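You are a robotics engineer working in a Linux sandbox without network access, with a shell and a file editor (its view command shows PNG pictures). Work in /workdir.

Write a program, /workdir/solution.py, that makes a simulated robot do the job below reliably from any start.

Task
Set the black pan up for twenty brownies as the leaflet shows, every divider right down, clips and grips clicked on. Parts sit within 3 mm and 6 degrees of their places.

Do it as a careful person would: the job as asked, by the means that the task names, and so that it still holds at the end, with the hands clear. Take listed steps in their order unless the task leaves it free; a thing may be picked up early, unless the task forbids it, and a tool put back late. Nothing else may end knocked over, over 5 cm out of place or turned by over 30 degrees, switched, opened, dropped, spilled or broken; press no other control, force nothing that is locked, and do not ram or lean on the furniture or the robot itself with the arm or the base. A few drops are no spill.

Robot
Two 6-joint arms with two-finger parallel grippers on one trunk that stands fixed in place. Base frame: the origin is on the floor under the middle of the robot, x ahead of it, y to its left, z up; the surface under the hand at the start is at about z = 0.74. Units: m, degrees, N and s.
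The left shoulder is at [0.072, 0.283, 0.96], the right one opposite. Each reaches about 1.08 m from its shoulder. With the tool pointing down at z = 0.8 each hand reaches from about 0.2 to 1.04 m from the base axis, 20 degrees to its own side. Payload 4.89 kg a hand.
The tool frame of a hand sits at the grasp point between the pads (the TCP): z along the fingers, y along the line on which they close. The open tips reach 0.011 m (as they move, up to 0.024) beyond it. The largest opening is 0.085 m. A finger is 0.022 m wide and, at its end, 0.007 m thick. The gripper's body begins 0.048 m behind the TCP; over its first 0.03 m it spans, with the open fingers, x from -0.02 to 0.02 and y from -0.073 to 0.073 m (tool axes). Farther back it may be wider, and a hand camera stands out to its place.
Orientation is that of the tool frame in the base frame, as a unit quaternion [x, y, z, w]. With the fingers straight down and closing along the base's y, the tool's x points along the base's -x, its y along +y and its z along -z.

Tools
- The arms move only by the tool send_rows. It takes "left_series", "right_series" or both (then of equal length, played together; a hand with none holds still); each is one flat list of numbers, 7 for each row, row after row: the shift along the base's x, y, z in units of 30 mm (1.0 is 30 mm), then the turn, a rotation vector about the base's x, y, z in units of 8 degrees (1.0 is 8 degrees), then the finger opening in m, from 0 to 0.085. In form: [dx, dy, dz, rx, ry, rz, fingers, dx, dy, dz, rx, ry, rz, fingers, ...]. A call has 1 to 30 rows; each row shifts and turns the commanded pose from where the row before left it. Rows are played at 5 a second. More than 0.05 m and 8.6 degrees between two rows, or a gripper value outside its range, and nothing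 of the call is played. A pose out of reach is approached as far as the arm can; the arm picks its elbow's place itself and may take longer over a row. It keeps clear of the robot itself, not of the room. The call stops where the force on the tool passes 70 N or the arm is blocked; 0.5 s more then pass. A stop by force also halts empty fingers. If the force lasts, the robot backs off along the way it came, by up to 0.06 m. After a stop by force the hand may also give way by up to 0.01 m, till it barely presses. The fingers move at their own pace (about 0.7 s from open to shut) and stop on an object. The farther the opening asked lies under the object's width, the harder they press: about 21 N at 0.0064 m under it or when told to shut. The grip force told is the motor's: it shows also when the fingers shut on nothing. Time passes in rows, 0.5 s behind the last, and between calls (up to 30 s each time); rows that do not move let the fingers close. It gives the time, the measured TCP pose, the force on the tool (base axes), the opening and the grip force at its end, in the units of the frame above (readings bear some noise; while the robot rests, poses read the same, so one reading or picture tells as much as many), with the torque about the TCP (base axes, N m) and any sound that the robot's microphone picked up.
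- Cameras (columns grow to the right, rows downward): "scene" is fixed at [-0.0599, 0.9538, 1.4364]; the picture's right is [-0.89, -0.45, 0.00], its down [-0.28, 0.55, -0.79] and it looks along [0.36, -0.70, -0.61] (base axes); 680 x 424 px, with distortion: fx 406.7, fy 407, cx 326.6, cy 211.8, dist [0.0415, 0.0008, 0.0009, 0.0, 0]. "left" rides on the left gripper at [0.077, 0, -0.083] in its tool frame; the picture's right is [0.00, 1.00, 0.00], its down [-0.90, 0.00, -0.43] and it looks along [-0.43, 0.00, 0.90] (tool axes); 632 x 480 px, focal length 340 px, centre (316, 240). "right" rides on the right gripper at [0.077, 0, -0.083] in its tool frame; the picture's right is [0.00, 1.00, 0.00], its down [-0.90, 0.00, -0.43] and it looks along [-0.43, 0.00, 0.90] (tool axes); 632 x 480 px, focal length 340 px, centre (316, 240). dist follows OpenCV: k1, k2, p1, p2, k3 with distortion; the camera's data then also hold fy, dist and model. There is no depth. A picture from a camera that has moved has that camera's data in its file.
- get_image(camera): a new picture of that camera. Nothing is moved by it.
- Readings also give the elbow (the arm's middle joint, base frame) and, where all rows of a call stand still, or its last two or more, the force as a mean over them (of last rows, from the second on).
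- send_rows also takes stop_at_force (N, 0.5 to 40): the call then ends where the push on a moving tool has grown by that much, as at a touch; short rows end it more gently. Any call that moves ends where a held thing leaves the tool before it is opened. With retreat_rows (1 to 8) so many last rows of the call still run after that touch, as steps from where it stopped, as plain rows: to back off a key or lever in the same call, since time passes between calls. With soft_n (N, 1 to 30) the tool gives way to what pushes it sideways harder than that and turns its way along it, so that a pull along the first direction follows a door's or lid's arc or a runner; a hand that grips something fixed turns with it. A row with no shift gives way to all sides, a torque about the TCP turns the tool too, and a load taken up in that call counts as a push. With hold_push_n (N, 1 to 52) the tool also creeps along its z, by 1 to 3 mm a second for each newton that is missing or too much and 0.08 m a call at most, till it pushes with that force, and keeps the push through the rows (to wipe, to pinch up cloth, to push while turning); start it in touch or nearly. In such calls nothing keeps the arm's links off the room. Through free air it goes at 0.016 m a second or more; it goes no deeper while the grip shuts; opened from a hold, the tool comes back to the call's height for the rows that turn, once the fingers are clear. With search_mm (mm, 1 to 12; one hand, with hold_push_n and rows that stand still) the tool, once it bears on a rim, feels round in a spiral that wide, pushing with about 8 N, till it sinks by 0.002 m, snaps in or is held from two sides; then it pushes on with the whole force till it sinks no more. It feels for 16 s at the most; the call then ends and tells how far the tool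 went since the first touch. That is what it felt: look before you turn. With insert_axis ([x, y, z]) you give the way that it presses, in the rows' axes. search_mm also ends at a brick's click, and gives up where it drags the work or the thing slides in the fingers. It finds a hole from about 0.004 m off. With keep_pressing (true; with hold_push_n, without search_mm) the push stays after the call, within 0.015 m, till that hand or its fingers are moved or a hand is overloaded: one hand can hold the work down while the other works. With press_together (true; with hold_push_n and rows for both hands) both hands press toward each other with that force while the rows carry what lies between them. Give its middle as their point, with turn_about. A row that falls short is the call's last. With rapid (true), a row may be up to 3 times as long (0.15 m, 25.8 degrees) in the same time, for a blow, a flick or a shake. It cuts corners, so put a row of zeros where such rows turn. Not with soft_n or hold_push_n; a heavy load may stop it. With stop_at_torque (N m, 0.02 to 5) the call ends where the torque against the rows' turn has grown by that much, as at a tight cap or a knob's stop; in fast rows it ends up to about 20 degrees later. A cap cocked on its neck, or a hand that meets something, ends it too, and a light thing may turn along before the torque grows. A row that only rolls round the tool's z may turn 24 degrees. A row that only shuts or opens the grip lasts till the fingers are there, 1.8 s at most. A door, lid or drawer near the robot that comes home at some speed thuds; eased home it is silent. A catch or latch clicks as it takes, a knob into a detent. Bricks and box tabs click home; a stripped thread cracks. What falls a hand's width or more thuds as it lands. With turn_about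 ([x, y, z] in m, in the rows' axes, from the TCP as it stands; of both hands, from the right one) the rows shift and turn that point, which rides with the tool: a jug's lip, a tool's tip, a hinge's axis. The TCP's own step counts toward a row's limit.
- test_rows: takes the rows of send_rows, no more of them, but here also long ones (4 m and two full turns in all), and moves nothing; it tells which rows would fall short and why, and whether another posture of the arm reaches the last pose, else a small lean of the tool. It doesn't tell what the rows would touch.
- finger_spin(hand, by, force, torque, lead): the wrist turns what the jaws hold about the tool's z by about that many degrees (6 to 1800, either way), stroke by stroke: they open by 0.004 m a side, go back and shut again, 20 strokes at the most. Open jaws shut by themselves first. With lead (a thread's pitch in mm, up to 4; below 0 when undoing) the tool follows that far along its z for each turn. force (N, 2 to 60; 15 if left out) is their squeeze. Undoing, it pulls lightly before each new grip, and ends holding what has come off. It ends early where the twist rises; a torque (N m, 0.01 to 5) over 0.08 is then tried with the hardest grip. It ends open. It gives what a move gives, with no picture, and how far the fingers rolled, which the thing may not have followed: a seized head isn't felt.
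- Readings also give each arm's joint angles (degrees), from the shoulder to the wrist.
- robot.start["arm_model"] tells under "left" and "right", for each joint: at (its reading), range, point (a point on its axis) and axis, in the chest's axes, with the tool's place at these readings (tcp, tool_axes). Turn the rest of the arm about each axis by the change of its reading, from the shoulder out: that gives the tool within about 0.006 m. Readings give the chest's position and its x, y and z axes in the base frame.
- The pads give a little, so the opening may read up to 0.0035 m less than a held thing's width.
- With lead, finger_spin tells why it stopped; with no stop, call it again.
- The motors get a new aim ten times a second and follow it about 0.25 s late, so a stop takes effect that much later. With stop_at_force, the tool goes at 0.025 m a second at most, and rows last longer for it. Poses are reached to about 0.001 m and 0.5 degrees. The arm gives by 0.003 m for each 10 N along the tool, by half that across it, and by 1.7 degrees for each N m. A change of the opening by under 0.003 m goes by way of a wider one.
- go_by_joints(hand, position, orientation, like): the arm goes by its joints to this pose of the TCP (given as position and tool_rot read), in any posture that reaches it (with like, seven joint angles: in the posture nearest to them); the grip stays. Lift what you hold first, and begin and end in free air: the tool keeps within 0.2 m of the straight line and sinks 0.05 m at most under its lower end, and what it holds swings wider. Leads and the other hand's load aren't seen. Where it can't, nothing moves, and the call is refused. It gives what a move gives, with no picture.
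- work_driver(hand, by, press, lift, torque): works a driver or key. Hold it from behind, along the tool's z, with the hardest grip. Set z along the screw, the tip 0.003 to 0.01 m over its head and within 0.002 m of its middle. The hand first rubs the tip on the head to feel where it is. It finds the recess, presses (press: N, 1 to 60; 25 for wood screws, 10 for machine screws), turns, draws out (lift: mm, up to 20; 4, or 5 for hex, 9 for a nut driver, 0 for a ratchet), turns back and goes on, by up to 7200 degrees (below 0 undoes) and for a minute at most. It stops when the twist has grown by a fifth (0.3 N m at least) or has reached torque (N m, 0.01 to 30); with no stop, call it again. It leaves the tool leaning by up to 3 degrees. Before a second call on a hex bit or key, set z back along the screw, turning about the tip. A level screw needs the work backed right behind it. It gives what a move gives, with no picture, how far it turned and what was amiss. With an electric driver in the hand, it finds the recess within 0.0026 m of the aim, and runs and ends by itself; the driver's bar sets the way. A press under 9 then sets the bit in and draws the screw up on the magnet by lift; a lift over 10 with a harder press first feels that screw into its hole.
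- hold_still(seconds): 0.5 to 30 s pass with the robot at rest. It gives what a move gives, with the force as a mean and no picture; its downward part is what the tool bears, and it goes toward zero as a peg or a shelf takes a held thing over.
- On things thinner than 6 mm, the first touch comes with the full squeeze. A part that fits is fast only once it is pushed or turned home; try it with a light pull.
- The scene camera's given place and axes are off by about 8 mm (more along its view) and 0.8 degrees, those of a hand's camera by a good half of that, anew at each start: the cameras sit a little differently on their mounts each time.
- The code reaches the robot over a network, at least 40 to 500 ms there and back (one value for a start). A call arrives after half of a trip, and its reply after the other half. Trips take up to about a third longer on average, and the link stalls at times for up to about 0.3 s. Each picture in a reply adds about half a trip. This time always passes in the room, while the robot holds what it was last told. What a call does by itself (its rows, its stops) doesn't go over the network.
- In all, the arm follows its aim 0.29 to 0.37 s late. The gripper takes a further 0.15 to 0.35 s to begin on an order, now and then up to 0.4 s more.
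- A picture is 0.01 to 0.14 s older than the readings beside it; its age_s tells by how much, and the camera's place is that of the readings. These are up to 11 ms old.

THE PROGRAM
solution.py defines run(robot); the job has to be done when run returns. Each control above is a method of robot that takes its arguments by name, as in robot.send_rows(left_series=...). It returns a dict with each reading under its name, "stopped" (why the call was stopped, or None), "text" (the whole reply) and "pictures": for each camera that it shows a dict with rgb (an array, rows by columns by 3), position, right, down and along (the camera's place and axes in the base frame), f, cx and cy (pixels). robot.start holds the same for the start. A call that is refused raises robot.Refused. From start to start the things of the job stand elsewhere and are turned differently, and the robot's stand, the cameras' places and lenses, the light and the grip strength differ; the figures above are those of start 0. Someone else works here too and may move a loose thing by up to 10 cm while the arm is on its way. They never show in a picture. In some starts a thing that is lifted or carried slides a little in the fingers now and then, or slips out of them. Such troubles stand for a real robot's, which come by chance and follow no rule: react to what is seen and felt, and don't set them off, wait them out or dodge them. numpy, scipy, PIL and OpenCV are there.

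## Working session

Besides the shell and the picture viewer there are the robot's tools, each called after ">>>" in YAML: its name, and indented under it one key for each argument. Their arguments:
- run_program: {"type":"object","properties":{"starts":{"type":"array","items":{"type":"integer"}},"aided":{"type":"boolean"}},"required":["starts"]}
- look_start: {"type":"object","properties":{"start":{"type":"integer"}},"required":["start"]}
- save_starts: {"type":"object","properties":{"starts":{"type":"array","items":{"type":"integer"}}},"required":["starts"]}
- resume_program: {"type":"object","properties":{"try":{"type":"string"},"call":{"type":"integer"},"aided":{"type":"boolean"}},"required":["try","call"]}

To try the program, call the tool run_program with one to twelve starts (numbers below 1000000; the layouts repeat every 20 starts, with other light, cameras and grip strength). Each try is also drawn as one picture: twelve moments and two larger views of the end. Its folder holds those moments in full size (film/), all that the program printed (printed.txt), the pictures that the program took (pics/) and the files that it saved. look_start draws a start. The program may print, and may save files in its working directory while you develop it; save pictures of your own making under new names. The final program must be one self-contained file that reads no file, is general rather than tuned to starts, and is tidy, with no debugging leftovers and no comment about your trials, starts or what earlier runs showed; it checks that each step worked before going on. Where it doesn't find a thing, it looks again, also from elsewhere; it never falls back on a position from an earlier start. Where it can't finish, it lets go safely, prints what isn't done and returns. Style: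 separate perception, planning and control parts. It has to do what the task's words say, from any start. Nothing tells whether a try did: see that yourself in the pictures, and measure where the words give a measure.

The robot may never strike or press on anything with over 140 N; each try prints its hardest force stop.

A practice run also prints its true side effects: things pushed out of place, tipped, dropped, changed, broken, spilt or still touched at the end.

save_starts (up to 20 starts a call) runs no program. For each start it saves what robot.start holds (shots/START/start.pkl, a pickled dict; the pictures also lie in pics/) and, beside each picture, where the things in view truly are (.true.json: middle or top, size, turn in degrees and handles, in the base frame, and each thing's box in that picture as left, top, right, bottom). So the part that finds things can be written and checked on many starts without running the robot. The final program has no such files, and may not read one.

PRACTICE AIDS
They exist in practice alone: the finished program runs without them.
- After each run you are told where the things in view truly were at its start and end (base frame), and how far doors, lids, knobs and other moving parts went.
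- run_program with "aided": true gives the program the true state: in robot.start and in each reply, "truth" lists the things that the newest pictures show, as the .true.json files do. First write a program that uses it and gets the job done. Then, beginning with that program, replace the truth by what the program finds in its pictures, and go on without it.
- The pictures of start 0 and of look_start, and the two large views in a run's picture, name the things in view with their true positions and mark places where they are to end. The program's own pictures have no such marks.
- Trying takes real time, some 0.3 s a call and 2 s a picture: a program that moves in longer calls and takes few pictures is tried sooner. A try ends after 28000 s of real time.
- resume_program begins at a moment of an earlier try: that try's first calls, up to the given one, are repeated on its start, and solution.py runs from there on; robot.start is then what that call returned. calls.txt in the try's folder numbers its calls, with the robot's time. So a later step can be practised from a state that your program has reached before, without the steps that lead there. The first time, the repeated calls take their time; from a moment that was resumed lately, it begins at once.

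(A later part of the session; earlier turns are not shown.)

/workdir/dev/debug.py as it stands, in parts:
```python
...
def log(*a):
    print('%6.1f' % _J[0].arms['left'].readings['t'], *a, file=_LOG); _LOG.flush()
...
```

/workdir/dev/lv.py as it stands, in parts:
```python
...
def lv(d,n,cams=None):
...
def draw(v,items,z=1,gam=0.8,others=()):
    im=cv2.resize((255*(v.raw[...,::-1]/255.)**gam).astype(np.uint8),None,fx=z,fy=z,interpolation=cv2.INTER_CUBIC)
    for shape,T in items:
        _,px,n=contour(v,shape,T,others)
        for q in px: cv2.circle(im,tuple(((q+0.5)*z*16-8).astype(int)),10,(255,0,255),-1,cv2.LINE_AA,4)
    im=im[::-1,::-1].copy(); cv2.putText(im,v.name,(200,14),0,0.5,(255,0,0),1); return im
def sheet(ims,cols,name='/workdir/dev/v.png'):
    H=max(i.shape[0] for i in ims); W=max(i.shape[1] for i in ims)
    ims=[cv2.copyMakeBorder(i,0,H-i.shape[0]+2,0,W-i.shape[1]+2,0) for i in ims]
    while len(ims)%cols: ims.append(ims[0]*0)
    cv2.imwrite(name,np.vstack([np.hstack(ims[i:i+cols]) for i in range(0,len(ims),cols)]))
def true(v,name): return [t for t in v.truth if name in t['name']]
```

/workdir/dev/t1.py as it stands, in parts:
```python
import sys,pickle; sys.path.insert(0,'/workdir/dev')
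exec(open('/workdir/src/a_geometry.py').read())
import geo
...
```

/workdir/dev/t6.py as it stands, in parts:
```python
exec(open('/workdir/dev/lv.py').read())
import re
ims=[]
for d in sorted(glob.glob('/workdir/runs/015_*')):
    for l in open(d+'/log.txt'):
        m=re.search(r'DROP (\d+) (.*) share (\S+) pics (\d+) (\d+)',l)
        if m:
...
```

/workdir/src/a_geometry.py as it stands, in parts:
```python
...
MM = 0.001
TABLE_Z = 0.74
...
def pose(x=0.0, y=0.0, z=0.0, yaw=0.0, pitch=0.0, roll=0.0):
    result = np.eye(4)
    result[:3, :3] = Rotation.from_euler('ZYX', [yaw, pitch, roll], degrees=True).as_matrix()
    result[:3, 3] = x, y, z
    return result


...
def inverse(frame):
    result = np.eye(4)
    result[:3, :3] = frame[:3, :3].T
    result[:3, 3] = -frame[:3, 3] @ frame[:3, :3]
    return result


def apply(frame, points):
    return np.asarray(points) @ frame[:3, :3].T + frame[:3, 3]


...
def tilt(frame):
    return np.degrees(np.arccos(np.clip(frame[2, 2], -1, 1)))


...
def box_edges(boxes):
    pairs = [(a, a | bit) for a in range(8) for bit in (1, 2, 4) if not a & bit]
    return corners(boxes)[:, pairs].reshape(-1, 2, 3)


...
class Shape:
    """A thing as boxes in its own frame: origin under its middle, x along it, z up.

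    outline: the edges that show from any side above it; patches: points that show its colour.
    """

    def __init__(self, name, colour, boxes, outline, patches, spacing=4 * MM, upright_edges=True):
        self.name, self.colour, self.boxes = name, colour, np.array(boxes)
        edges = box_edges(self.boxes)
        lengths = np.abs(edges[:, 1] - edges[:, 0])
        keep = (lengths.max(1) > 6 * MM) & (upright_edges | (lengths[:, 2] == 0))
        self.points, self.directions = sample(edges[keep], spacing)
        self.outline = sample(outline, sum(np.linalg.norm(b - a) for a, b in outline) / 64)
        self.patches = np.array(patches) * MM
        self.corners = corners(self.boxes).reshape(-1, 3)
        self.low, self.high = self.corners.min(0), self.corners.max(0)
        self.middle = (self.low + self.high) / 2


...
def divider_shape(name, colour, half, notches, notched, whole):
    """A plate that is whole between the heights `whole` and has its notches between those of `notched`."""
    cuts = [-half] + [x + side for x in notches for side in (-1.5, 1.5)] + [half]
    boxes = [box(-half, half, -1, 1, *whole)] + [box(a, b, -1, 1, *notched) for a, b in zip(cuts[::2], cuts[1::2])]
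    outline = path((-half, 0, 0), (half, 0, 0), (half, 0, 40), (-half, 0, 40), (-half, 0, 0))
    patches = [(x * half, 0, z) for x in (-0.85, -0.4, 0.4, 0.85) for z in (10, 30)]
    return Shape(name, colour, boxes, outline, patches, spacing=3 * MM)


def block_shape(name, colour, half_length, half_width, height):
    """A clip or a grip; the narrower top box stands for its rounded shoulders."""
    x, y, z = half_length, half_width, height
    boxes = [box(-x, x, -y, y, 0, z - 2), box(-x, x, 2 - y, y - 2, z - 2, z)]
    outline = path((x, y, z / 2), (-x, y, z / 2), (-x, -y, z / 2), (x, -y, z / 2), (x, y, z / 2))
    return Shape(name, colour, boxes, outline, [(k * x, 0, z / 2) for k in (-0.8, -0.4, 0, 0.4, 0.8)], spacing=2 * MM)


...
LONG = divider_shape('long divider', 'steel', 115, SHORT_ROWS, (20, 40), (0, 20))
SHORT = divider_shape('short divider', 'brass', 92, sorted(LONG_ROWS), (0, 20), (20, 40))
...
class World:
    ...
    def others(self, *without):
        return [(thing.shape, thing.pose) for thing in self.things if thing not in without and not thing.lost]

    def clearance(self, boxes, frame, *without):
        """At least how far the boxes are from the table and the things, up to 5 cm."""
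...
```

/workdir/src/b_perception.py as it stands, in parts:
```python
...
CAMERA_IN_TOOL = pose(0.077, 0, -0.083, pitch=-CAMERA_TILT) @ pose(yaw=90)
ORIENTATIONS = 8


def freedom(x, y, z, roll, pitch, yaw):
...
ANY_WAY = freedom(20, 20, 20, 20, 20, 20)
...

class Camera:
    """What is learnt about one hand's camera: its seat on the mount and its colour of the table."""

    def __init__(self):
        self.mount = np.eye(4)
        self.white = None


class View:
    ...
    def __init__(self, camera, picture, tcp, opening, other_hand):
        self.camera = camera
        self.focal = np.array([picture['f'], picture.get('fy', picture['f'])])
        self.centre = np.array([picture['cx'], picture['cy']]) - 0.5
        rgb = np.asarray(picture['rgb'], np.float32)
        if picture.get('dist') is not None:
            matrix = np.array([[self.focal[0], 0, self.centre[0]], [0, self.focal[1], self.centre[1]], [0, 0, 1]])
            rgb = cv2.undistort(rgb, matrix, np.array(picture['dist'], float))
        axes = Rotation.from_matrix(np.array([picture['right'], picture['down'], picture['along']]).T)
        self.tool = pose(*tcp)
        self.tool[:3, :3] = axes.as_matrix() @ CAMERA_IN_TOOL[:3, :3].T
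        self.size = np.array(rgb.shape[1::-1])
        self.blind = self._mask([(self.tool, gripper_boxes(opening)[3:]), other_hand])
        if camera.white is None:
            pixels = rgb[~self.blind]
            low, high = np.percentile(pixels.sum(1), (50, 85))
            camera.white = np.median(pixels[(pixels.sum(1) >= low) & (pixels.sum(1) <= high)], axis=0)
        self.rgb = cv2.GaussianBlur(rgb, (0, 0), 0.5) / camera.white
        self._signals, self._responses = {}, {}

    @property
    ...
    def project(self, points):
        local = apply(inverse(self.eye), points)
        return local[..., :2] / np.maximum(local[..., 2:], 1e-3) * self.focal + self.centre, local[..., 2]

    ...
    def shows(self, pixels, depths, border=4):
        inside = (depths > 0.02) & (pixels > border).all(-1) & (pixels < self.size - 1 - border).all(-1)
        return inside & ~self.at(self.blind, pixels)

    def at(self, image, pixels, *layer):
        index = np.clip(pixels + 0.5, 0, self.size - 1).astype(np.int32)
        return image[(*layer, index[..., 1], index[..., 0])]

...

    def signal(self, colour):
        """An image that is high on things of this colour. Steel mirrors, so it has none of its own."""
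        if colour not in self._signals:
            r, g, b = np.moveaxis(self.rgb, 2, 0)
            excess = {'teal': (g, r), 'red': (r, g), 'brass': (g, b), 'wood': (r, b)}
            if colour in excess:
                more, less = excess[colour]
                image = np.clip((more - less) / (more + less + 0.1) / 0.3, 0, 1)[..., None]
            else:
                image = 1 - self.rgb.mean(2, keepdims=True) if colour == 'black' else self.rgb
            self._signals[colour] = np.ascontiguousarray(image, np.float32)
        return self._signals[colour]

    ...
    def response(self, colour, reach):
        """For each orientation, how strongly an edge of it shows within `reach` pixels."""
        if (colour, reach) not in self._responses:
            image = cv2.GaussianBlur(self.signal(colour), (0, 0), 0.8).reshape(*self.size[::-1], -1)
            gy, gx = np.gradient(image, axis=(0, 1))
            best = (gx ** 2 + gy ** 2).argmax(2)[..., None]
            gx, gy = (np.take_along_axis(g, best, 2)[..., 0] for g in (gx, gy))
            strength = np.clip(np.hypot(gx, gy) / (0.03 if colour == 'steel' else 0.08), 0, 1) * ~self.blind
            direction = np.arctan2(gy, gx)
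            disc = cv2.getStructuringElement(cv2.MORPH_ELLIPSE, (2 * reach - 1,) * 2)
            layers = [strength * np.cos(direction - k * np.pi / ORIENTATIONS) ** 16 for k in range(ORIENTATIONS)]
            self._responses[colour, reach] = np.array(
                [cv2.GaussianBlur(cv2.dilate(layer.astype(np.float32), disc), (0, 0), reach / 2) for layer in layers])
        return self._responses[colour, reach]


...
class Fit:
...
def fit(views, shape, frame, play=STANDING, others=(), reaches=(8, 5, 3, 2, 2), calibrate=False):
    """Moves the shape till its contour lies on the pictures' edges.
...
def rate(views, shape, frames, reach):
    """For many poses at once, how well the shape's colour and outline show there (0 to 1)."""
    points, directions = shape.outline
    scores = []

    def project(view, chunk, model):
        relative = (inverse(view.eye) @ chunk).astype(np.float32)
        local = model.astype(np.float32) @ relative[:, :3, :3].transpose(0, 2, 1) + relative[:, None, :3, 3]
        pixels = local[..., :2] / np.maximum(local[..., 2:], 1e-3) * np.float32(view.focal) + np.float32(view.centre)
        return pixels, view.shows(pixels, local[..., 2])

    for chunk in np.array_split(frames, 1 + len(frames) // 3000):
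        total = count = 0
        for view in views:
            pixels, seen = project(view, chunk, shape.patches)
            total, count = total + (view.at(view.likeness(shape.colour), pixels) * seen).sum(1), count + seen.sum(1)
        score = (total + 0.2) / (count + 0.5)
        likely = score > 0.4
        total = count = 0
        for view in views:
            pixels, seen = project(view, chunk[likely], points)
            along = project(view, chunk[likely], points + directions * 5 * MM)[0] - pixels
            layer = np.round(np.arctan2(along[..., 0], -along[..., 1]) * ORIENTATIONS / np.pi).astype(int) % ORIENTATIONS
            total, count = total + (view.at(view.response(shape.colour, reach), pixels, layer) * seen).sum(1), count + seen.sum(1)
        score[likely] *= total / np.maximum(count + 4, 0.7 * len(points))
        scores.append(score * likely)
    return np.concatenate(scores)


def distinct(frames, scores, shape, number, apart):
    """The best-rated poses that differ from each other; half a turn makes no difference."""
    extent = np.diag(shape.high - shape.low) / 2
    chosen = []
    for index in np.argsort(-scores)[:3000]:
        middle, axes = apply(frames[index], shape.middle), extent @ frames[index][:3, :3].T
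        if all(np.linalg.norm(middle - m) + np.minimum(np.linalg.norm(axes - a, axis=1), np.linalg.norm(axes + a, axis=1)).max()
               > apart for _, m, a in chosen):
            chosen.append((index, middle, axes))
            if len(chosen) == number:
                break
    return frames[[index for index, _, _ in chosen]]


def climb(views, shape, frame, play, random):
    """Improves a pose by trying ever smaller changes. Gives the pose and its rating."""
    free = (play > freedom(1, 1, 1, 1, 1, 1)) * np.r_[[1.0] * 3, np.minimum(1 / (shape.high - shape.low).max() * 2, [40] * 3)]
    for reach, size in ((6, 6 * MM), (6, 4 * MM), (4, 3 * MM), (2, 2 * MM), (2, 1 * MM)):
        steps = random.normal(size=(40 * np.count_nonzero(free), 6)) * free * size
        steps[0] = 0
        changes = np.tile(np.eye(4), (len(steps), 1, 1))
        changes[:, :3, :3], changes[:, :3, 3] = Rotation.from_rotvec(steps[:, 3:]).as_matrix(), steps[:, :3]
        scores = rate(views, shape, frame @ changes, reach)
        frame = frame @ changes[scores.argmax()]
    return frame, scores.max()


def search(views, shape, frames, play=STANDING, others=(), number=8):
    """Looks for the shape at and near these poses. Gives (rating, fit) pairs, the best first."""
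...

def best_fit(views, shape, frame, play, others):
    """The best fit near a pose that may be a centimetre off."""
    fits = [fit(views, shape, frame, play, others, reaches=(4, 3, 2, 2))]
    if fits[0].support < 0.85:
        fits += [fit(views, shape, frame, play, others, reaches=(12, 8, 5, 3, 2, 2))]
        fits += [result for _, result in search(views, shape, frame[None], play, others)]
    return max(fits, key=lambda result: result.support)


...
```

```bash
cd /workdir && python3 - <<'E'
s=open('src/a_geometry.py').read()
s=s.replace('''    outline: the edges that show from any side above it; patches: points that show its colour.
    """

    def __init__(self, name, colour, boxes, outline, patches, spacing=4 * MM, upright_edges=True):
        self.name, self.colour, self.boxes = name, colour, np.array(boxes)
''','''    outline: the edges that show from any side above it; patches: points that show its colour;
    slits: points in its notches or its groove, each between two points on the metal or plastic beside it.
    """

    def __init__(self, name, colour, boxes, outline, patches, slits=(), spacing=4 * MM, upright_edges=True):
        self.name, self.colour, self.boxes = name, colour, np.array(boxes)
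''')
s=s.replace('''        self.patches = np.array(patches) * MM
''','''        self.patches, self.slits = np.array(patches) * MM, np.array(slits) * MM
''')
s=s.replace('''        self.middle = (self.low + self.high) / 2
''','''        self.middle, self.size = (self.low + self.high) / 2, self.high - self.low
''')
s=s.replace('''    return Shape(name, colour, boxes, outline, patches, spacing=3 * MM)''','''    slits = [[(x + side, 0, notched[0] + z) for side in (-5, 0, 5)] for x in notches for z in (5, 10, 15)]
    return Shape(name, colour, boxes, outline, patches, slits, spacing=3 * MM)''')
s=s.replace('''    return Shape(name, colour, boxes, outline, [(k * x, 0, z / 2) for k in (-0.8, -0.4, 0, 0.4, 0.8)], spacing=2 * MM)''',
'''    stations = np.linspace(-0.8, 0.8, 5) * x
    slits = [[(along, side, 0) for side in (2.5 - y, 0, y - 2.5)] for along in stations]
    return Shape(name, colour, boxes, outline, [(along, 0, z / 2) for along in stations], slits, spacing=2 * MM)''')
open('src/a_geometry.py','w').write(s)

s=open('src/b_perception.py').read()
s=s.replace('''        self._signals, self._responses = {}, {}
''','''        self.familiar = np.zeros((ORIENTATIONS, *self.size[::-1]), np.uint8)
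        self._signals, self._responses = {}, {}
''')
s=s.replace('''    def signal(self, colour):''','''    def discount(self, others):
        """Keeps the edges of things whose places are known out of later searches."""
        self.familiar[:], self._responses = 0, {}
        for shape, frame in others:
            pixels, depths = self.project(apply(frame, box_edges(shape.boxes)))
            for start, end in pixels[(depths > 0.02).all(1)]:
                for layer in orientation(end - start) + np.arange(-1, 2):
                    cv2.line(self.familiar[layer % ORIENTATIONS], np.rint(start).astype(int), np.rint(end).astype(int), 1, 4)

    def signal(self, colour):''')
s=s.replace('''            layers = [strength * np.cos(direction - k * np.pi / ORIENTATIONS) ** 16 for k in range(ORIENTATIONS)]
''','''            layers = [strength * np.cos(direction - k * np.pi / ORIENTATIONS) ** 16 * (1 - 0.8 * self.familiar[k])
                      for k in range(ORIENTATIONS)]
''')
s=s.replace('''class Camera:''','''def orientation(along):
    """Which of the orientations an edge has that runs this way in a picture."""
    return np.round(np.arctan2(along[..., 0], -along[..., 1]) * ORIENTATIONS / np.pi).astype(int) % ORIENTATIONS


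class Camera:''')
s=s.replace('''            along = project(view, chunk[likely], points + directions * 5 * MM)[0] - pixels
            layer = np.round(np.arctan2(along[..., 0], -along[..., 1]) * ORIENTATIONS / np.pi).astype(int) % ORIENTATIONS
''','''            layer = orientation(project(view, chunk[likely], points + directions * 5 * MM)[0] - pixels)
''')
s=s.replace("(shape.high - shape.low).max()","shape.size.max()").replace("np.diag(shape.high - shape.low)","np.diag(shape.size)")
s=s.replace('''def best_fit(''','''def straight_edges(views, colour, centre, radius, number=60):
    """Straight edges in space near a place that several views agree on, as pairs of end points."""
    heights = TABLE_Z + np.arange(0, 0.12, 0.006)
    lows, highs = (grid.ravel() for grid in np.meshgrid(*[np.arange(len(heights))] * 2))
    shares = np.linspace(0.1, 0.9, 7)[:, None]
    found = []
    for source in views:
        image = np.clip(source.signal(colour).mean(2) * 170, 0, 255).astype(np.uint8)
        segments = cv2.createLineSegmentDetector().detect(image)[0]
        for ends in () if segments is None else segments.reshape(-1, 2, 2):
            length, rays, eye = np.linalg.norm(ends[1] - ends[0]), source.rays(ends), source.eye[:3, 3]
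            if length < 18 or rays[:, 2].max() > -0.2:
                continue
            first, last = (eye + np.outer(heights - eye[2], ray / ray[2]) for ray in rays)
            if np.linalg.norm((first[5] + last[5])[:2] / 2 - centre[:2]) > radius:
                continue
            points, score = first[lows, None] * (1 - shares) + last[highs, None] * shares, 0
            for view in views:
                pixels, depths = view.project(points)
                strength = view.at(view.response(colour, 2), pixels, orientation(pixels[:, -1:] - pixels[:, :1]))
                score = score + np.where(view.shows(pixels, depths), strength, 0.3).mean(1)
            best = (score - 0.01 * np.abs(lows - highs)).argmax()
            found.append((score[best] + length / 400, first[lows[best]], last[highs[best]]))
    return [ends for _, *ends in sorted(found, key=lambda edge: -edge[0])[:number]]


def fallen_poses(views, shape, centre, radius):
    """Poses of a long part, lying any way, that put one of its long edges on an edge in the views."""
    frames = [np.empty((0, 4, 4))]
    for first, last in straight_edges(views, shape.colour, centre, radius):
        x, y, z = last - first
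        line = pose(*(first + last) / 2, np.degrees(np.arctan2(y, x)), np.degrees(np.arctan2(-z, np.hypot(x, y))))
        slack = max(0.005, shape.size[0] - np.linalg.norm(last - first)) / 2
        rolls = np.array([line @ pose(roll=roll) for roll in range(0, 360, 15)])
        frames += [rolls @ pose(shift, shape.high[1]) for shift in np.linspace(-slack, slack, 3 + int(slack / 0.006))]
    return np.concatenate(frames)


def slit_contrast(views, shape, frame):
    """How clearly the notches or the groove show where this pose has them; None if they face away."""
    contrasts = []
    for view in views:
        pixels, depths = view.project(apply(frame, shape.slits))
        to_eye = apply(inverse(frame), view.eye[:3, 3])
        facing = abs(to_eye[1]) if shape in (LONG, SHORT) else -to_eye[2]
        seen = view.shows(pixels, depths).all(1)
        if facing > 0.3 * np.linalg.norm(to_eye) and seen.any():
            before, middle, after = np.log(view.at(view.rgb, pixels[seen]) + 0.05).transpose(1, 0, 2)
            ridge = np.abs(middle - (before + after) / 2) - np.abs(before - after) / 2
            contrasts.append(np.maximum(ridge, 0).mean())
    return max(contrasts, default=None)


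def right_way_round(views, shape, frame, others):
    """Of the poses that fill about the same space, the one whose slits show, or else are hidden."""
    candidates = []
    for roll in (0, 180) if shape in (LONG, SHORT) else (0, 90, 180, 270):
        rolled = frame @ pose(*shape.middle, roll=roll) @ pose(*-shape.middle)
        result = fit(views, shape, rolled, ANY_WAY, others, reaches=(4, 3, 2, 2))
        contrast = slit_contrast(views, shape, result.pose)
        candidates.append((HIDDEN_SLITS if contrast is None else contrast, result))
    return max(candidates, key=lambda pair: pair[0] + 0.3 * pair[1].support)[1].pose


def best_fit(''')
s=s.replace("ORIENTATIONS = 8\n","ORIENTATIONS = 8\nHIDDEN_SLITS = 0.15\n")
open('src/b_perception.py','w').write(s)
E
cat > dev/t7.py <<'E'
exec(open('/workdir/dev/lv.py').read())
import re
from multiprocessing import Pool
cv2.setNumThreads(1)
cases=[]
for d in sorted(glob.glob('/workdir/runs/015_*')):
    for l in open(d+'/log.txt'):
        m=re.search(r'DROP (\d+) (.*) share (\S+) pics (\d+) (\d+)',l)
        if m: cases.append((d,int(m[1]),range(int(m[4]),int(m[5])+1)))
def work(case):
    d,i,ns=case; cams={}; V=[lv(d,n,cams) for n in ns]; w=V[0].world; t=w.things[i]; S=t.shape; t0=time.time(); oth=w.others(t)
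    for v in V: v.discount(oth)
    fr=fallen_poses(V,S,t.middle,0.22); t1=time.time()
    F=search(V,S,fr,ANY_WAY,oth,number=10); cl=lambda f:w.clearance(S.boxes,f.pose,t)*1000
    txt='%s %s %d %.0f+%.0fs '%(d[-2:],S.name[:6],len(fr),t1-t0,time.time()-t1)+' '.join('%.2f/%.2f/%.0f'%(a,f.support,cl(f)) for a,f in F[:4])
    G=[f for a,f in F if cl(f)>-3]
    if not G: return txt,V[0].raw[:260,:320]*0
    T=right_way_round(V,S,G[0].pose,oth); c=apply(T,S.middle)
    tr=min([x for v in V for x in true(v,S.name)],key=lambda x:np.linalg.norm(x['centre']-c))
    txt+=' | err %s tilt %.0f/%s sl %s'%(((c-tr['centre'])*1000).round(),tilt(T),tr['tilt'],[None if x is None else round(float(x),2) for x in [slit_contrast(V,S,T@pose(*S.middle,roll=r)@pose(*-S.middle)) for r in ((0,180) if S in (LONG,SHORT) else (0,90,180,270))]])
    v=V[1]; im=draw(v,[(S,T)],others=oth); p=(v.size-1-v.project(c)[0]).astype(int)
    im=cv2.copyMakeBorder(im,200,200,200,200,0)[p[1]+70:p[1]+330,p[0]+40:p[0]+360].copy(); cv2.putText(im,txt[:10],(3,14),0,0.5,(255,0,0),1)
    return txt,im
if len(sys.argv)>1: cases=[cases[int(k)] for k in sys.argv[1:]]
with Pool(2) as P: R=P.map(work,cases,1)
for k,(t,_) in enumerate(R): print(k,t)
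sheet([i for _,i in R],5)
E
OMP_NUM_THREADS=1 OPENBLAS_NUM_THREADS=1 python3 dev/t7.py
```

```text
0 15 long d 27072 5+15s 0.88/0.94/-44 0.89/0.91/-40 0.80/0.82/-65 0.76/0.85/-63 | err [174. 152.  89.] tilt 117/0 sl [0.01, 0.0]
1 15 short  17976 3+14s 0.84/1.00/-1 0.84/1.00/-1 0.84/1.00/-1 0.84/1.00/-1 | err [-1. -1. -0.] tilt 89/90 sl [0.44, 0.01]
2 15 rim cl 1968 2+8s 0.62/0.92/-1 0.62/0.87/0 0.62/0.80/0 0.55/0.62/-1 | err [ 0. -1.  3.] tilt 89/90 sl [0.21, 0.17, None, None]
3 15 handle 7056 2+8s 0.77/1.00/-0 0.77/1.00/-0 0.76/1.00/-0 0.21/0.48/-7 | err [-0.  0. -0.] tilt 1/0 sl [None, None, 0.0, 0.0]
4 16 long d 25056 5+13s 0.82/0.99/0 0.82/0.89/-0 0.82/0.89/-0 0.82/0.89/-0 | err [0. 0. 1.] tilt 99/98 sl [1.03, 0.0]
5 16 short  20784 3+12s 0.75/0.91/1 0.75/0.91/1 0.75/0.91/1 0.75/0.91/1 | err [-0. -0.  0.] tilt 104/104 sl [1.24, 0.0]
6 16 rim cl 1920 2+7s 0.82/0.98/1 0.82/0.97/1 0.50/0.95/-2 0.45/0.97/-4 | err [ 0. -0.  0.] tilt 177/180 sl [0.97, None, None, None]
7 16 handle 8616 3+8s 0.63/0.85/3 0.63/0.84/3 0.63/0.83/3 0.47/0.49/-2 | err [-1.  1. -0.] tilt 179/90 sl [0.2, 0.16, None, None]
8 18 long d 23640 4+13s 0.79/0.96/-28 0.78/0.94/-28 0.76/0.89/-5 0.81/0.84/-25
9 18 short  19728 2+11s 0.50/0.73/-1 0.51/0.72/-0 0.49/0.74/-1 0.50/0.64/-17 | err [0. 1. 0.] tilt 29/29 sl [0.72, 0.02]
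10 18 rim cl 2328 2+9s 0.68/0.93/0 0.69/0.92/0 0.68/0.90/1 0.68/0.90/1 | err [ 1. -0.  1.] tilt 2/0 sl [None, 0.0, 0.0, None]
11 18 handle 7176 2+6s 0.79/0.97/3 0.54/0.89/-0 0.43/0.89/-1 0.41/0.89/-1 | err [1. 0. 1.] tilt 179/180 sl [0.98, None, None, None]
12 19 long d 23760 3+14s 0.74/0.85/-29 0.73/0.84/-19 0.72/0.83/-16 0.75/0.79/-40 | err [186.  76.  70.] tilt 46/0 sl [None, None]
13 19 short  18576 3+11s 0.81/0.89/-2 0.81/0.89/-2 0.81/0.89/-2 0.81/0.89/-2 | err [ 1. -1. -1.] tilt 95/92 sl [0.66, 0.01]
14 19 rim cl 1440 2+8s 0.75/0.74/4 0.76/0.68/2 0.71/0.69/4 0.15/0.96/-1 | err [1. 0. 0.] tilt 91/90 sl [None, None, None, 0.05]
15 19 handle 6792 2+8s 0.31/0.75/-1 0.30/0.75/2 0.32/0.60/3 0.27/0.62/-1 | err [ 1. -1. -0.] tilt 91/90 sl [0.18, 0.11, 0.05, None]
16 t4 long d 24000 4+12s 0.88/1.00/0 0.89/0.99/-9 0.89/0.97/-9 0.88/0.97/-23 | err [173. 186. -28.] tilt 150/47 sl [None, None]
17 t5 long d 23376 4+14s 0.84/0.97/-28 0.82/0.93/-13 0.81/0.92/-16 0.85/0.87/-44
18 t8 long d 24168 4+11s 0.82/0.96/-2 0.80/0.94/-7 0.81/0.93/-7 0.80/0.93/-5 | err [142. -49. -58.] tilt 153/24 sl [None, None]
```

View /workdir/dev/v.png

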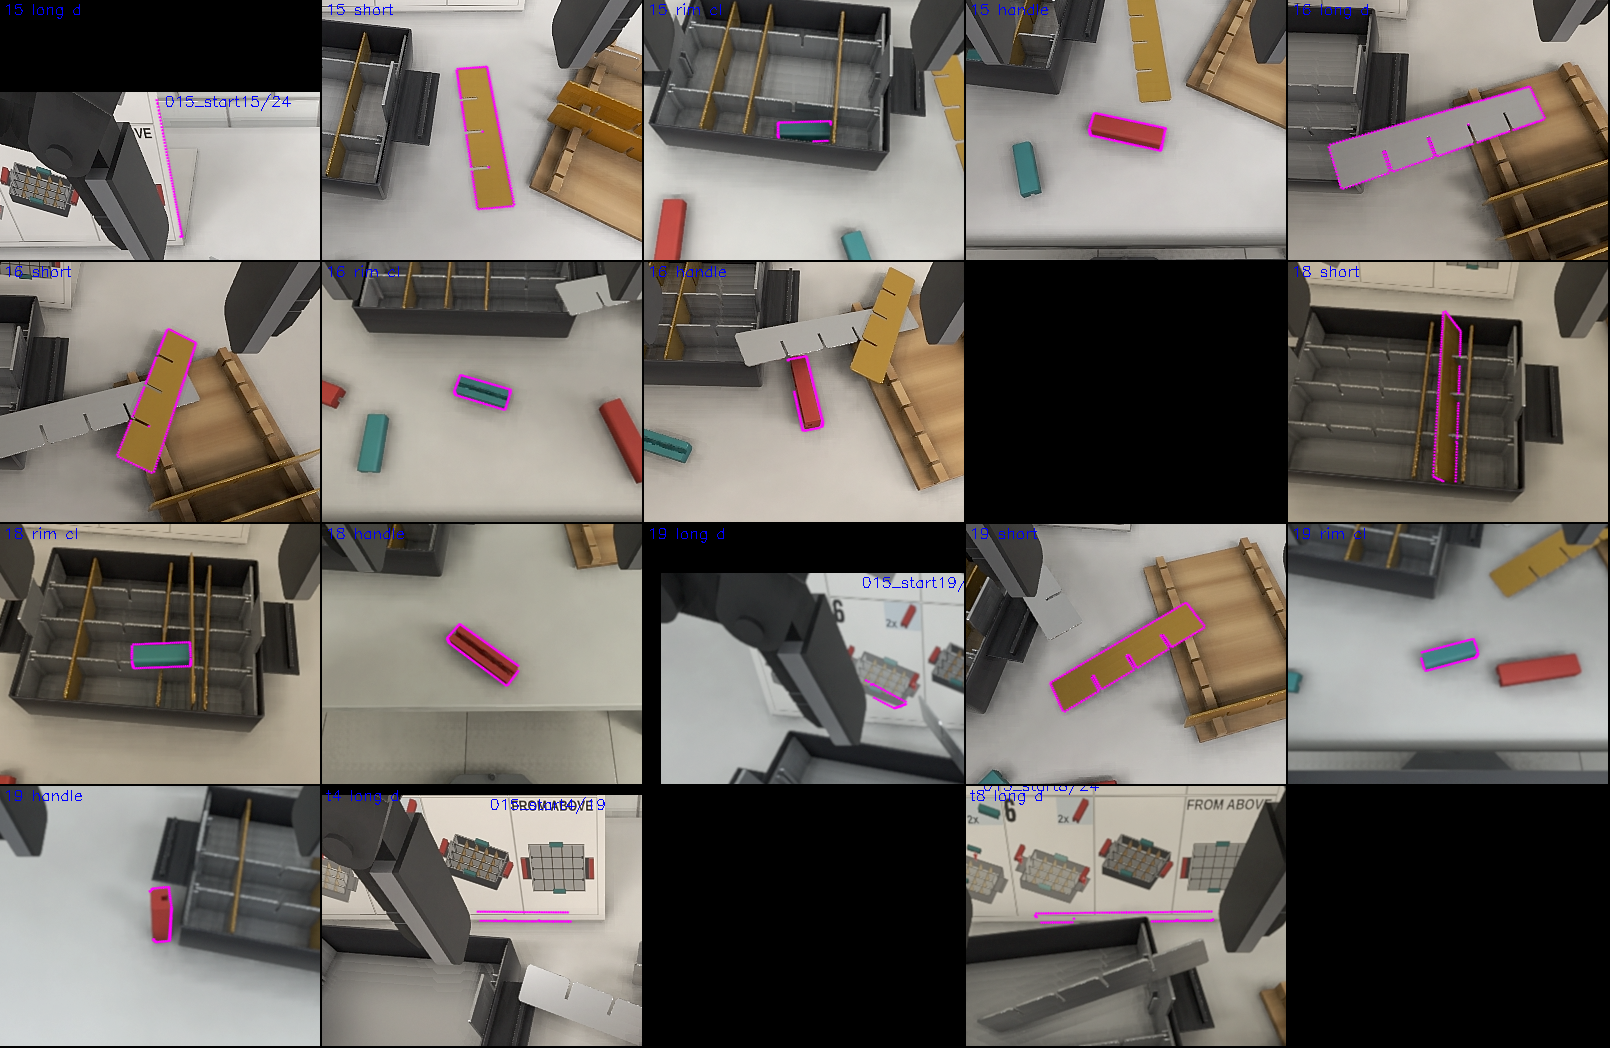

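```bash
cd /workdir && wc -l src/*.py dev/*.py && cat dev/mk.sh && cat src/a_geometry.py
```

```text
   265 src/a_geometry.py
   414 src/b_perception.py
   171 src/c_planning.py
   103 src/d_control.py
   287 src/e_job.py
    15 dev/an.py
    12 dev/crop.py
    67 dev/debug.py
    24 dev/e1.py
   128 dev/e10.py
    45 dev/e2.py
    31 dev/e3.py
    30 dev/e4.py
    26 dev/e5.py
    19 dev/e6.py
    24 dev/e7.py
    23 dev/e8.py
    26 dev/e9.py
    29 dev/g1.py
    22 dev/g2.py
     7 dev/g3.py
    16 dev/g4.py
   149 dev/geo.py
     8 dev/lay.py
    54 dev/lib0.py
    68 dev/lib1.py
    28 dev/lv.py
    11 dev/mont.py
    11 dev/mont2.py
    36 dev/off.py
    15 dev/t1.py
    10 dev/t2.py
    19 dev/t3.py
    12 dev/t4.py
    29 dev/t5.py
    12 dev/t6.py
    27 dev/t7.py
    39 dev/x_drop.py
  2312 total
#!/bin/bash
# mk.sh [debug [experiment.py]]
cd /workdir; cat src/*.py > solution.py
[ -n "$1" ] && cat dev/debug.py >> solution.py
[ -n "$2" ] && cat $2 >> solution.py
python3 -c "import ast;ast.parse(open('solution.py').read())" && wc -l solution.py
"""Sets the divided brownie pan up: insert, long and short dividers, rim clips, handle grips.

Parts of this file: geometry, perception, planning, control, and the job that ties them together.
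Poses are 4 x 4 matrices in the base frame; lengths are metres and angles degrees.
"""
import itertools

import cv2
import numpy as np
from scipy.spatial.transform import Rotation

# ======================================================================================
# Geometry
# ======================================================================================

MM = 0.001
TABLE_Z = 0.74
HANDS = ('left', 'right')


def pose(x=0.0, y=0.0, z=0.0, yaw=0.0, pitch=0.0, roll=0.0):
    result = np.eye(4)
    result[:3, :3] = Rotation.from_euler('ZYX', [yaw, pitch, roll], degrees=True).as_matrix()
    result[:3, 3] = x, y, z
    return result


def twist(step):
    """The pose of a shift step[:3] and a rotation vector step[3:] (radians)."""
    result = np.eye(4)
    result[:3, :3] = Rotation.from_rotvec(step[3:]).as_matrix()
    result[:3, 3] = step[:3]
    return result


def untwist(frame):
    return np.r_[frame[:3, 3], Rotation.from_matrix(frame[:3, :3]).as_rotvec()]


def inverse(frame):
    result = np.eye(4)
    result[:3, :3] = frame[:3, :3].T
    result[:3, 3] = -frame[:3, 3] @ frame[:3, :3]
    return result


def apply(frame, points):
    return np.asarray(points) @ frame[:3, :3].T + frame[:3, 3]


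def raised(frame, height):
    return pose(z=height) @ frame


def heading(frame):
    return np.degrees(np.arctan2(frame[1, 0], frame[0, 0]))


def tilt(frame):
    return np.degrees(np.arccos(np.clip(frame[2, 2], -1, 1)))


def distance(a, b):
    return np.linalg.norm(a[:3, 3] - b[:3, 3])


def angle(a, b):
    return np.degrees(np.linalg.norm(untwist(inverse(a) @ b)[3:]))


def wrap(degrees, period=360.0):
    return (degrees + period / 2) % period - period / 2


HALF_TURN = pose(yaw=180)
FINGERS_DOWN = pose(pitch=180)


def box(x0, x1, y0, y1, z0, z1):
    """Low and high corner of a box that is given in millimetres."""
    return np.sort(np.array([[x0, y0, z0], [x1, y1, z1]]) * MM, axis=0)


def corners(boxes):
    pick = np.array(list(itertools.product((0, 1), repeat=3)))
    return boxes[:, pick, np.arange(3)]


def box_edges(boxes):
    pairs = [(a, a | bit) for a in range(8) for bit in (1, 2, 4) if not a & bit]
    return corners(boxes)[:, pairs].reshape(-1, 2, 3)


def sample(segments, spacing):
    """Points along the segments, and the unit direction at each."""
    points, directions = [], []
    for start, end in segments:
        length = np.linalg.norm(end - start)
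        count = max(1, round(length / spacing))
        points.append(start + np.outer((np.arange(count) + 0.5) / count, end - start))
        directions.append(np.tile((end - start) / length, (count, 1)))
    return np.vstack(points), np.vstack(directions)


def path(*points):
    """Segments through points that are given in millimetres."""
    points = np.array(points) * MM
    return list(zip(points[:-1], points[1:]))


def first_hit(origin, rays, boxes):
    """For each ray, the multiple of it at which it first meets one of the boxes."""
    steps = (boxes[None] - origin) / np.where(np.abs(rays) < 1e-12, 1e-12, rays)[:, None, None, :]
    enter, leave = steps.min(2).max(2), steps.max(2).min(2)
    return np.where((enter < leave) & (leave > 0), enter, np.inf).min(1)


class Shape:
    """A thing as boxes in its own frame: origin under its middle, x along it, z up.

    outline: the edges that show from any side above it; patches: points that show its colour;
    slits: points in its notches or its groove, each between two points on the metal or plastic beside it.
    """

    def __init__(self, name, colour, boxes, outline, patches, slits=(), spacing=4 * MM, upright_edges=True):
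        self.name, self.colour, self.boxes = name, colour, np.array(boxes)
        edges = box_edges(self.boxes)
        lengths = np.abs(edges[:, 1] - edges[:, 0])
        keep = (lengths.max(1) > 6 * MM) & (upright_edges | (lengths[:, 2] == 0))
        self.points, self.directions = sample(edges[keep], spacing)
        self.outline = sample(outline, sum(np.linalg.norm(b - a) for a, b in outline) / 64)
        self.patches, self.slits = np.array(patches) * MM, np.array(slits) * MM
        self.corners = corners(self.boxes).reshape(-1, 3)
        self.low, self.high = self.corners.min(0), self.corners.max(0)
        self.middle, self.size = (self.low + self.high) / 2, self.high - self.low


def pan_shape():
    boxes, outline = [box(-123.7, 123.7, -97.7, 97.7, 4.5, 7)], []
    for s in (1, -1):
        boxes += [box(-123.7, 123.7, 94.7 * s, 97.7 * s, 4.5, 56.2), box(120.7 * s, 123.7 * s, -97.7, 97.7, 4.5, 56.2),
                  box(123.7 * s, 163.6 * s, -45.1, 45.1, 45.6, 47.6), box(150.8 * s, 154 * s, -40, 40, 47.6, 55.5)]
        outline += path((124 * s, 45, 47), (164 * s, 45, 47), (164 * s, -45, 47), (124 * s, -45, 47))
        outline += path((124, 45 * s, 56), (124, 98 * s, 56), (-124, 98 * s, 56), (-124, 45 * s, 56))
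    patches = [(x, y, 50) for x in (-110, -40, 40, 110) for y in (-85, 0, 85)] + [(-140, 0, 47), (140, 0, 47)]
    return Shape('pan', 'black', boxes, outline, patches, upright_edges=False)


def insert_shape():
    boxes, outline = [box(-119, 119, -93, 93, 0, 3)], []
    for s in (1, -1):
        boxes += [box(116 * s, 119 * s, -93, 93, 0, 42), box(116 * s, 119 * s, -26, 26, 42, 80)]
        outline += path((-116, 93 * s, 2), (116, 93 * s, 2)) + path((118 * s, -26, 80), (118 * s, 26, 80))
        outline += path((118, 93 * s, 2), (118, 93 * s, 42), (118, 26 * s, 42))
        outline += path((-118, 93 * s, 2), (-118, 93 * s, 42), (-118, 26 * s, 42))
    return Shape('insert', 'steel', boxes, outline, [(x, y, 3) for x in (-80, -27, 27, 80) for y in (-65, 0, 65)])


def holder_shape():
    boxes = [box(-80, 80, -118, 118, 0, 8), box(53, 63, -118, 118, 8, 22), box(-63, -53, -118, 118, 8, 22)]
    outline = path((80, 118, 6), (-80, 118, 6), (-80, -118, 6), (80, -118, 6), (80, 118, 6))
    patches = [(x, y, 12) for x in (-65, 0, 65) for y in (-110, -50, 0, 50, 110)]
    return Shape('holder', 'wood', boxes, outline, patches)


def divider_shape(name, colour, half, notches, notched, whole):
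    """A plate that is whole between the heights `whole` and has its notches between those of `notched`."""
    cuts = [-half] + [x + side for x in notches for side in (-1.5, 1.5)] + [half]
    boxes = [box(-half, half, -1, 1, *whole)] + [box(a, b, -1, 1, *notched) for a, b in zip(cuts[::2], cuts[1::2])]
    outline = path((-half, 0, 0), (half, 0, 0), (half, 0, 40), (-half, 0, 40), (-half, 0, 0))
    patches = [(x * half, 0, z) for x in (-0.85, -0.4, 0.4, 0.85) for z in (10, 30)]
    slits = [[(x + side, 0, notched[0] + z) for side in (-5, 0, 5)] for x in notches for z in (5, 10, 15)]
    return Shape(name, colour, boxes, outline, patches, slits, spacing=3 * MM)


def block_shape(name, colour, half_length, half_width, height):
    """A clip or a grip; the narrower top box stands for its rounded shoulders."""
    x, y, z = half_length, half_width, height
    boxes = [box(-x, x, -y, y, 0, z - 2), box(-x, x, 2 - y, y - 2, z - 2, z)]
    outline = path((x, y, z / 2), (-x, y, z / 2), (-x, -y, z / 2), (x, -y, z / 2), (x, y, z / 2))
    stations = np.linspace(-0.8, 0.8, 5) * x
    slits = [[(along, side, 0) for side in (2.5 - y, 0, y - 2.5)] for along in stations]
    return Shape(name, colour, boxes, outline, [(along, 0, z / 2) for along in stations], slits, spacing=2 * MM)


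LONG_ROWS, SHORT_ROWS = (46, 0, -46), (-69, -23, 23, 69)
PAN, INSERT, HOLDER = pan_shape(), insert_shape(), holder_shape()
LONG = divider_shape('long divider', 'steel', 115, SHORT_ROWS, (20, 40), (0, 20))
SHORT = divider_shape('short divider', 'brass', 92, sorted(LONG_ROWS), (0, 20), (20, 40))
CLIP = block_shape('rim clip', 'teal', 29, 10, 16)
GRIP = block_shape('handle grip', 'red', 42, 11, 18)


def tip_reach(opening):
    """How far the fingertips reach beyond the TCP; they swing back as they open."""
    return np.interp(opening, [0, 0.02, 0.04, 0.06, 0.085], [0.024, 0.0235, 0.0215, 0.018, 0.011])


def gripper_boxes(opening):
    """Fingers, linkage, body, camera and wrist in the tool frame."""
    gap, tip = opening / MM / 2, tip_reach(opening) / MM
    boxes = [box(-38, 38, -45, 45, -135, -65), box(-55, 55, -55, 55, -300, -135), box(55, 105, -25, 25, -125, -85)]
    for s in (1, -1):
        boxes += [box(-11, 11, gap * s, (gap + 8) * s, tip - 8, tip),
                  box(-11, 11, gap * s, (gap + 14) * s, tip - 40, tip - 8),
                  box(-14, 14, gap * s, (gap + 30) * s, tip - 58, tip - 37),
                  box(-20, 20, (gap * 0.6 + 3) * s, (gap * 0.5 + 52) * s, -78, tip - 56)]
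    return np.array(boxes)


def gap(boxes, frame, other_boxes, other_frame):
    """At least how far two sets of boxes are apart; below zero they overlap by that much."""
    ours, theirs = frame[:3, :3].T, other_frame[:3, :3].T
    axes = np.vstack([ours, theirs, np.cross(ours[:, None], theirs[None]).reshape(-1, 3)])
    lengths = np.linalg.norm(axes, axis=1)
    axes = axes[lengths > 0.01] / lengths[lengths > 0.01, None]

    def spans(which, where):
        return apply(where, which.mean(1)) @ axes.T, (which[:, 1] - which[:, 0]) / 2 @ np.abs(axes @ where[:3, :3]).T

    (middles, halves), (other_middles, other_halves) = spans(boxes, frame), spans(other_boxes, other_frame)
    return (np.abs(middles[:, None] - other_middles) - halves[:, None] - other_halves).max(2).min()


def nearest_turn(frame, like):
    """All things here look the same after half a turn; gives the pose that is nearer to `like`."""
    return min(frame, frame @ HALF_TURN, key=lambda variant: angle(variant, like))


class Thing:
    """A thing in the room. `on` is the thing that it sits in and moves with; a lost one has to be looked for."""

    def __init__(self, shape):
        self.shape, self.pose, self.on, self.lost = shape, None, None, True

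    @property
    def middle(self):
        return apply(self.pose, self.shape.middle)


class World:
    """Where the things are believed to be."""

    def __init__(self):
        self.things = [Thing(shape) for shape in [PAN, HOLDER, INSERT] + [LONG] * 3 + [SHORT] * 4 + [CLIP, GRIP] * 2]
        self.pan, self.holder, self.insert = self.things[:3]

    def put(self, thing, frame):
        for other in self.things:
            if other.on is thing:
                self.put(other, frame @ inverse(thing.pose) @ other.pose)
        thing.pose, thing.lost = frame, False

    def others(self, *without):
        return [(thing.shape, thing.pose) for thing in self.things if thing not in without and not thing.lost]

    def clearance(self, boxes, frame, *without):
        """At least how far the boxes are from the table and the things, up to 5 cm."""
        points = apply(frame, corners(boxes).reshape(-1, 3))
        low, high, result = points.min(0), points.max(0), min(0.05, points[:, 2].min() - TABLE_Z)
        for shape, where in self.others(*without):
            theirs = apply(where, shape.corners)
            if max((theirs.min(0) - high).max(), (low - theirs.max(0)).max()) < result:
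                result = min(result, gap(boxes, frame, shape.boxes, where))
        return result
```

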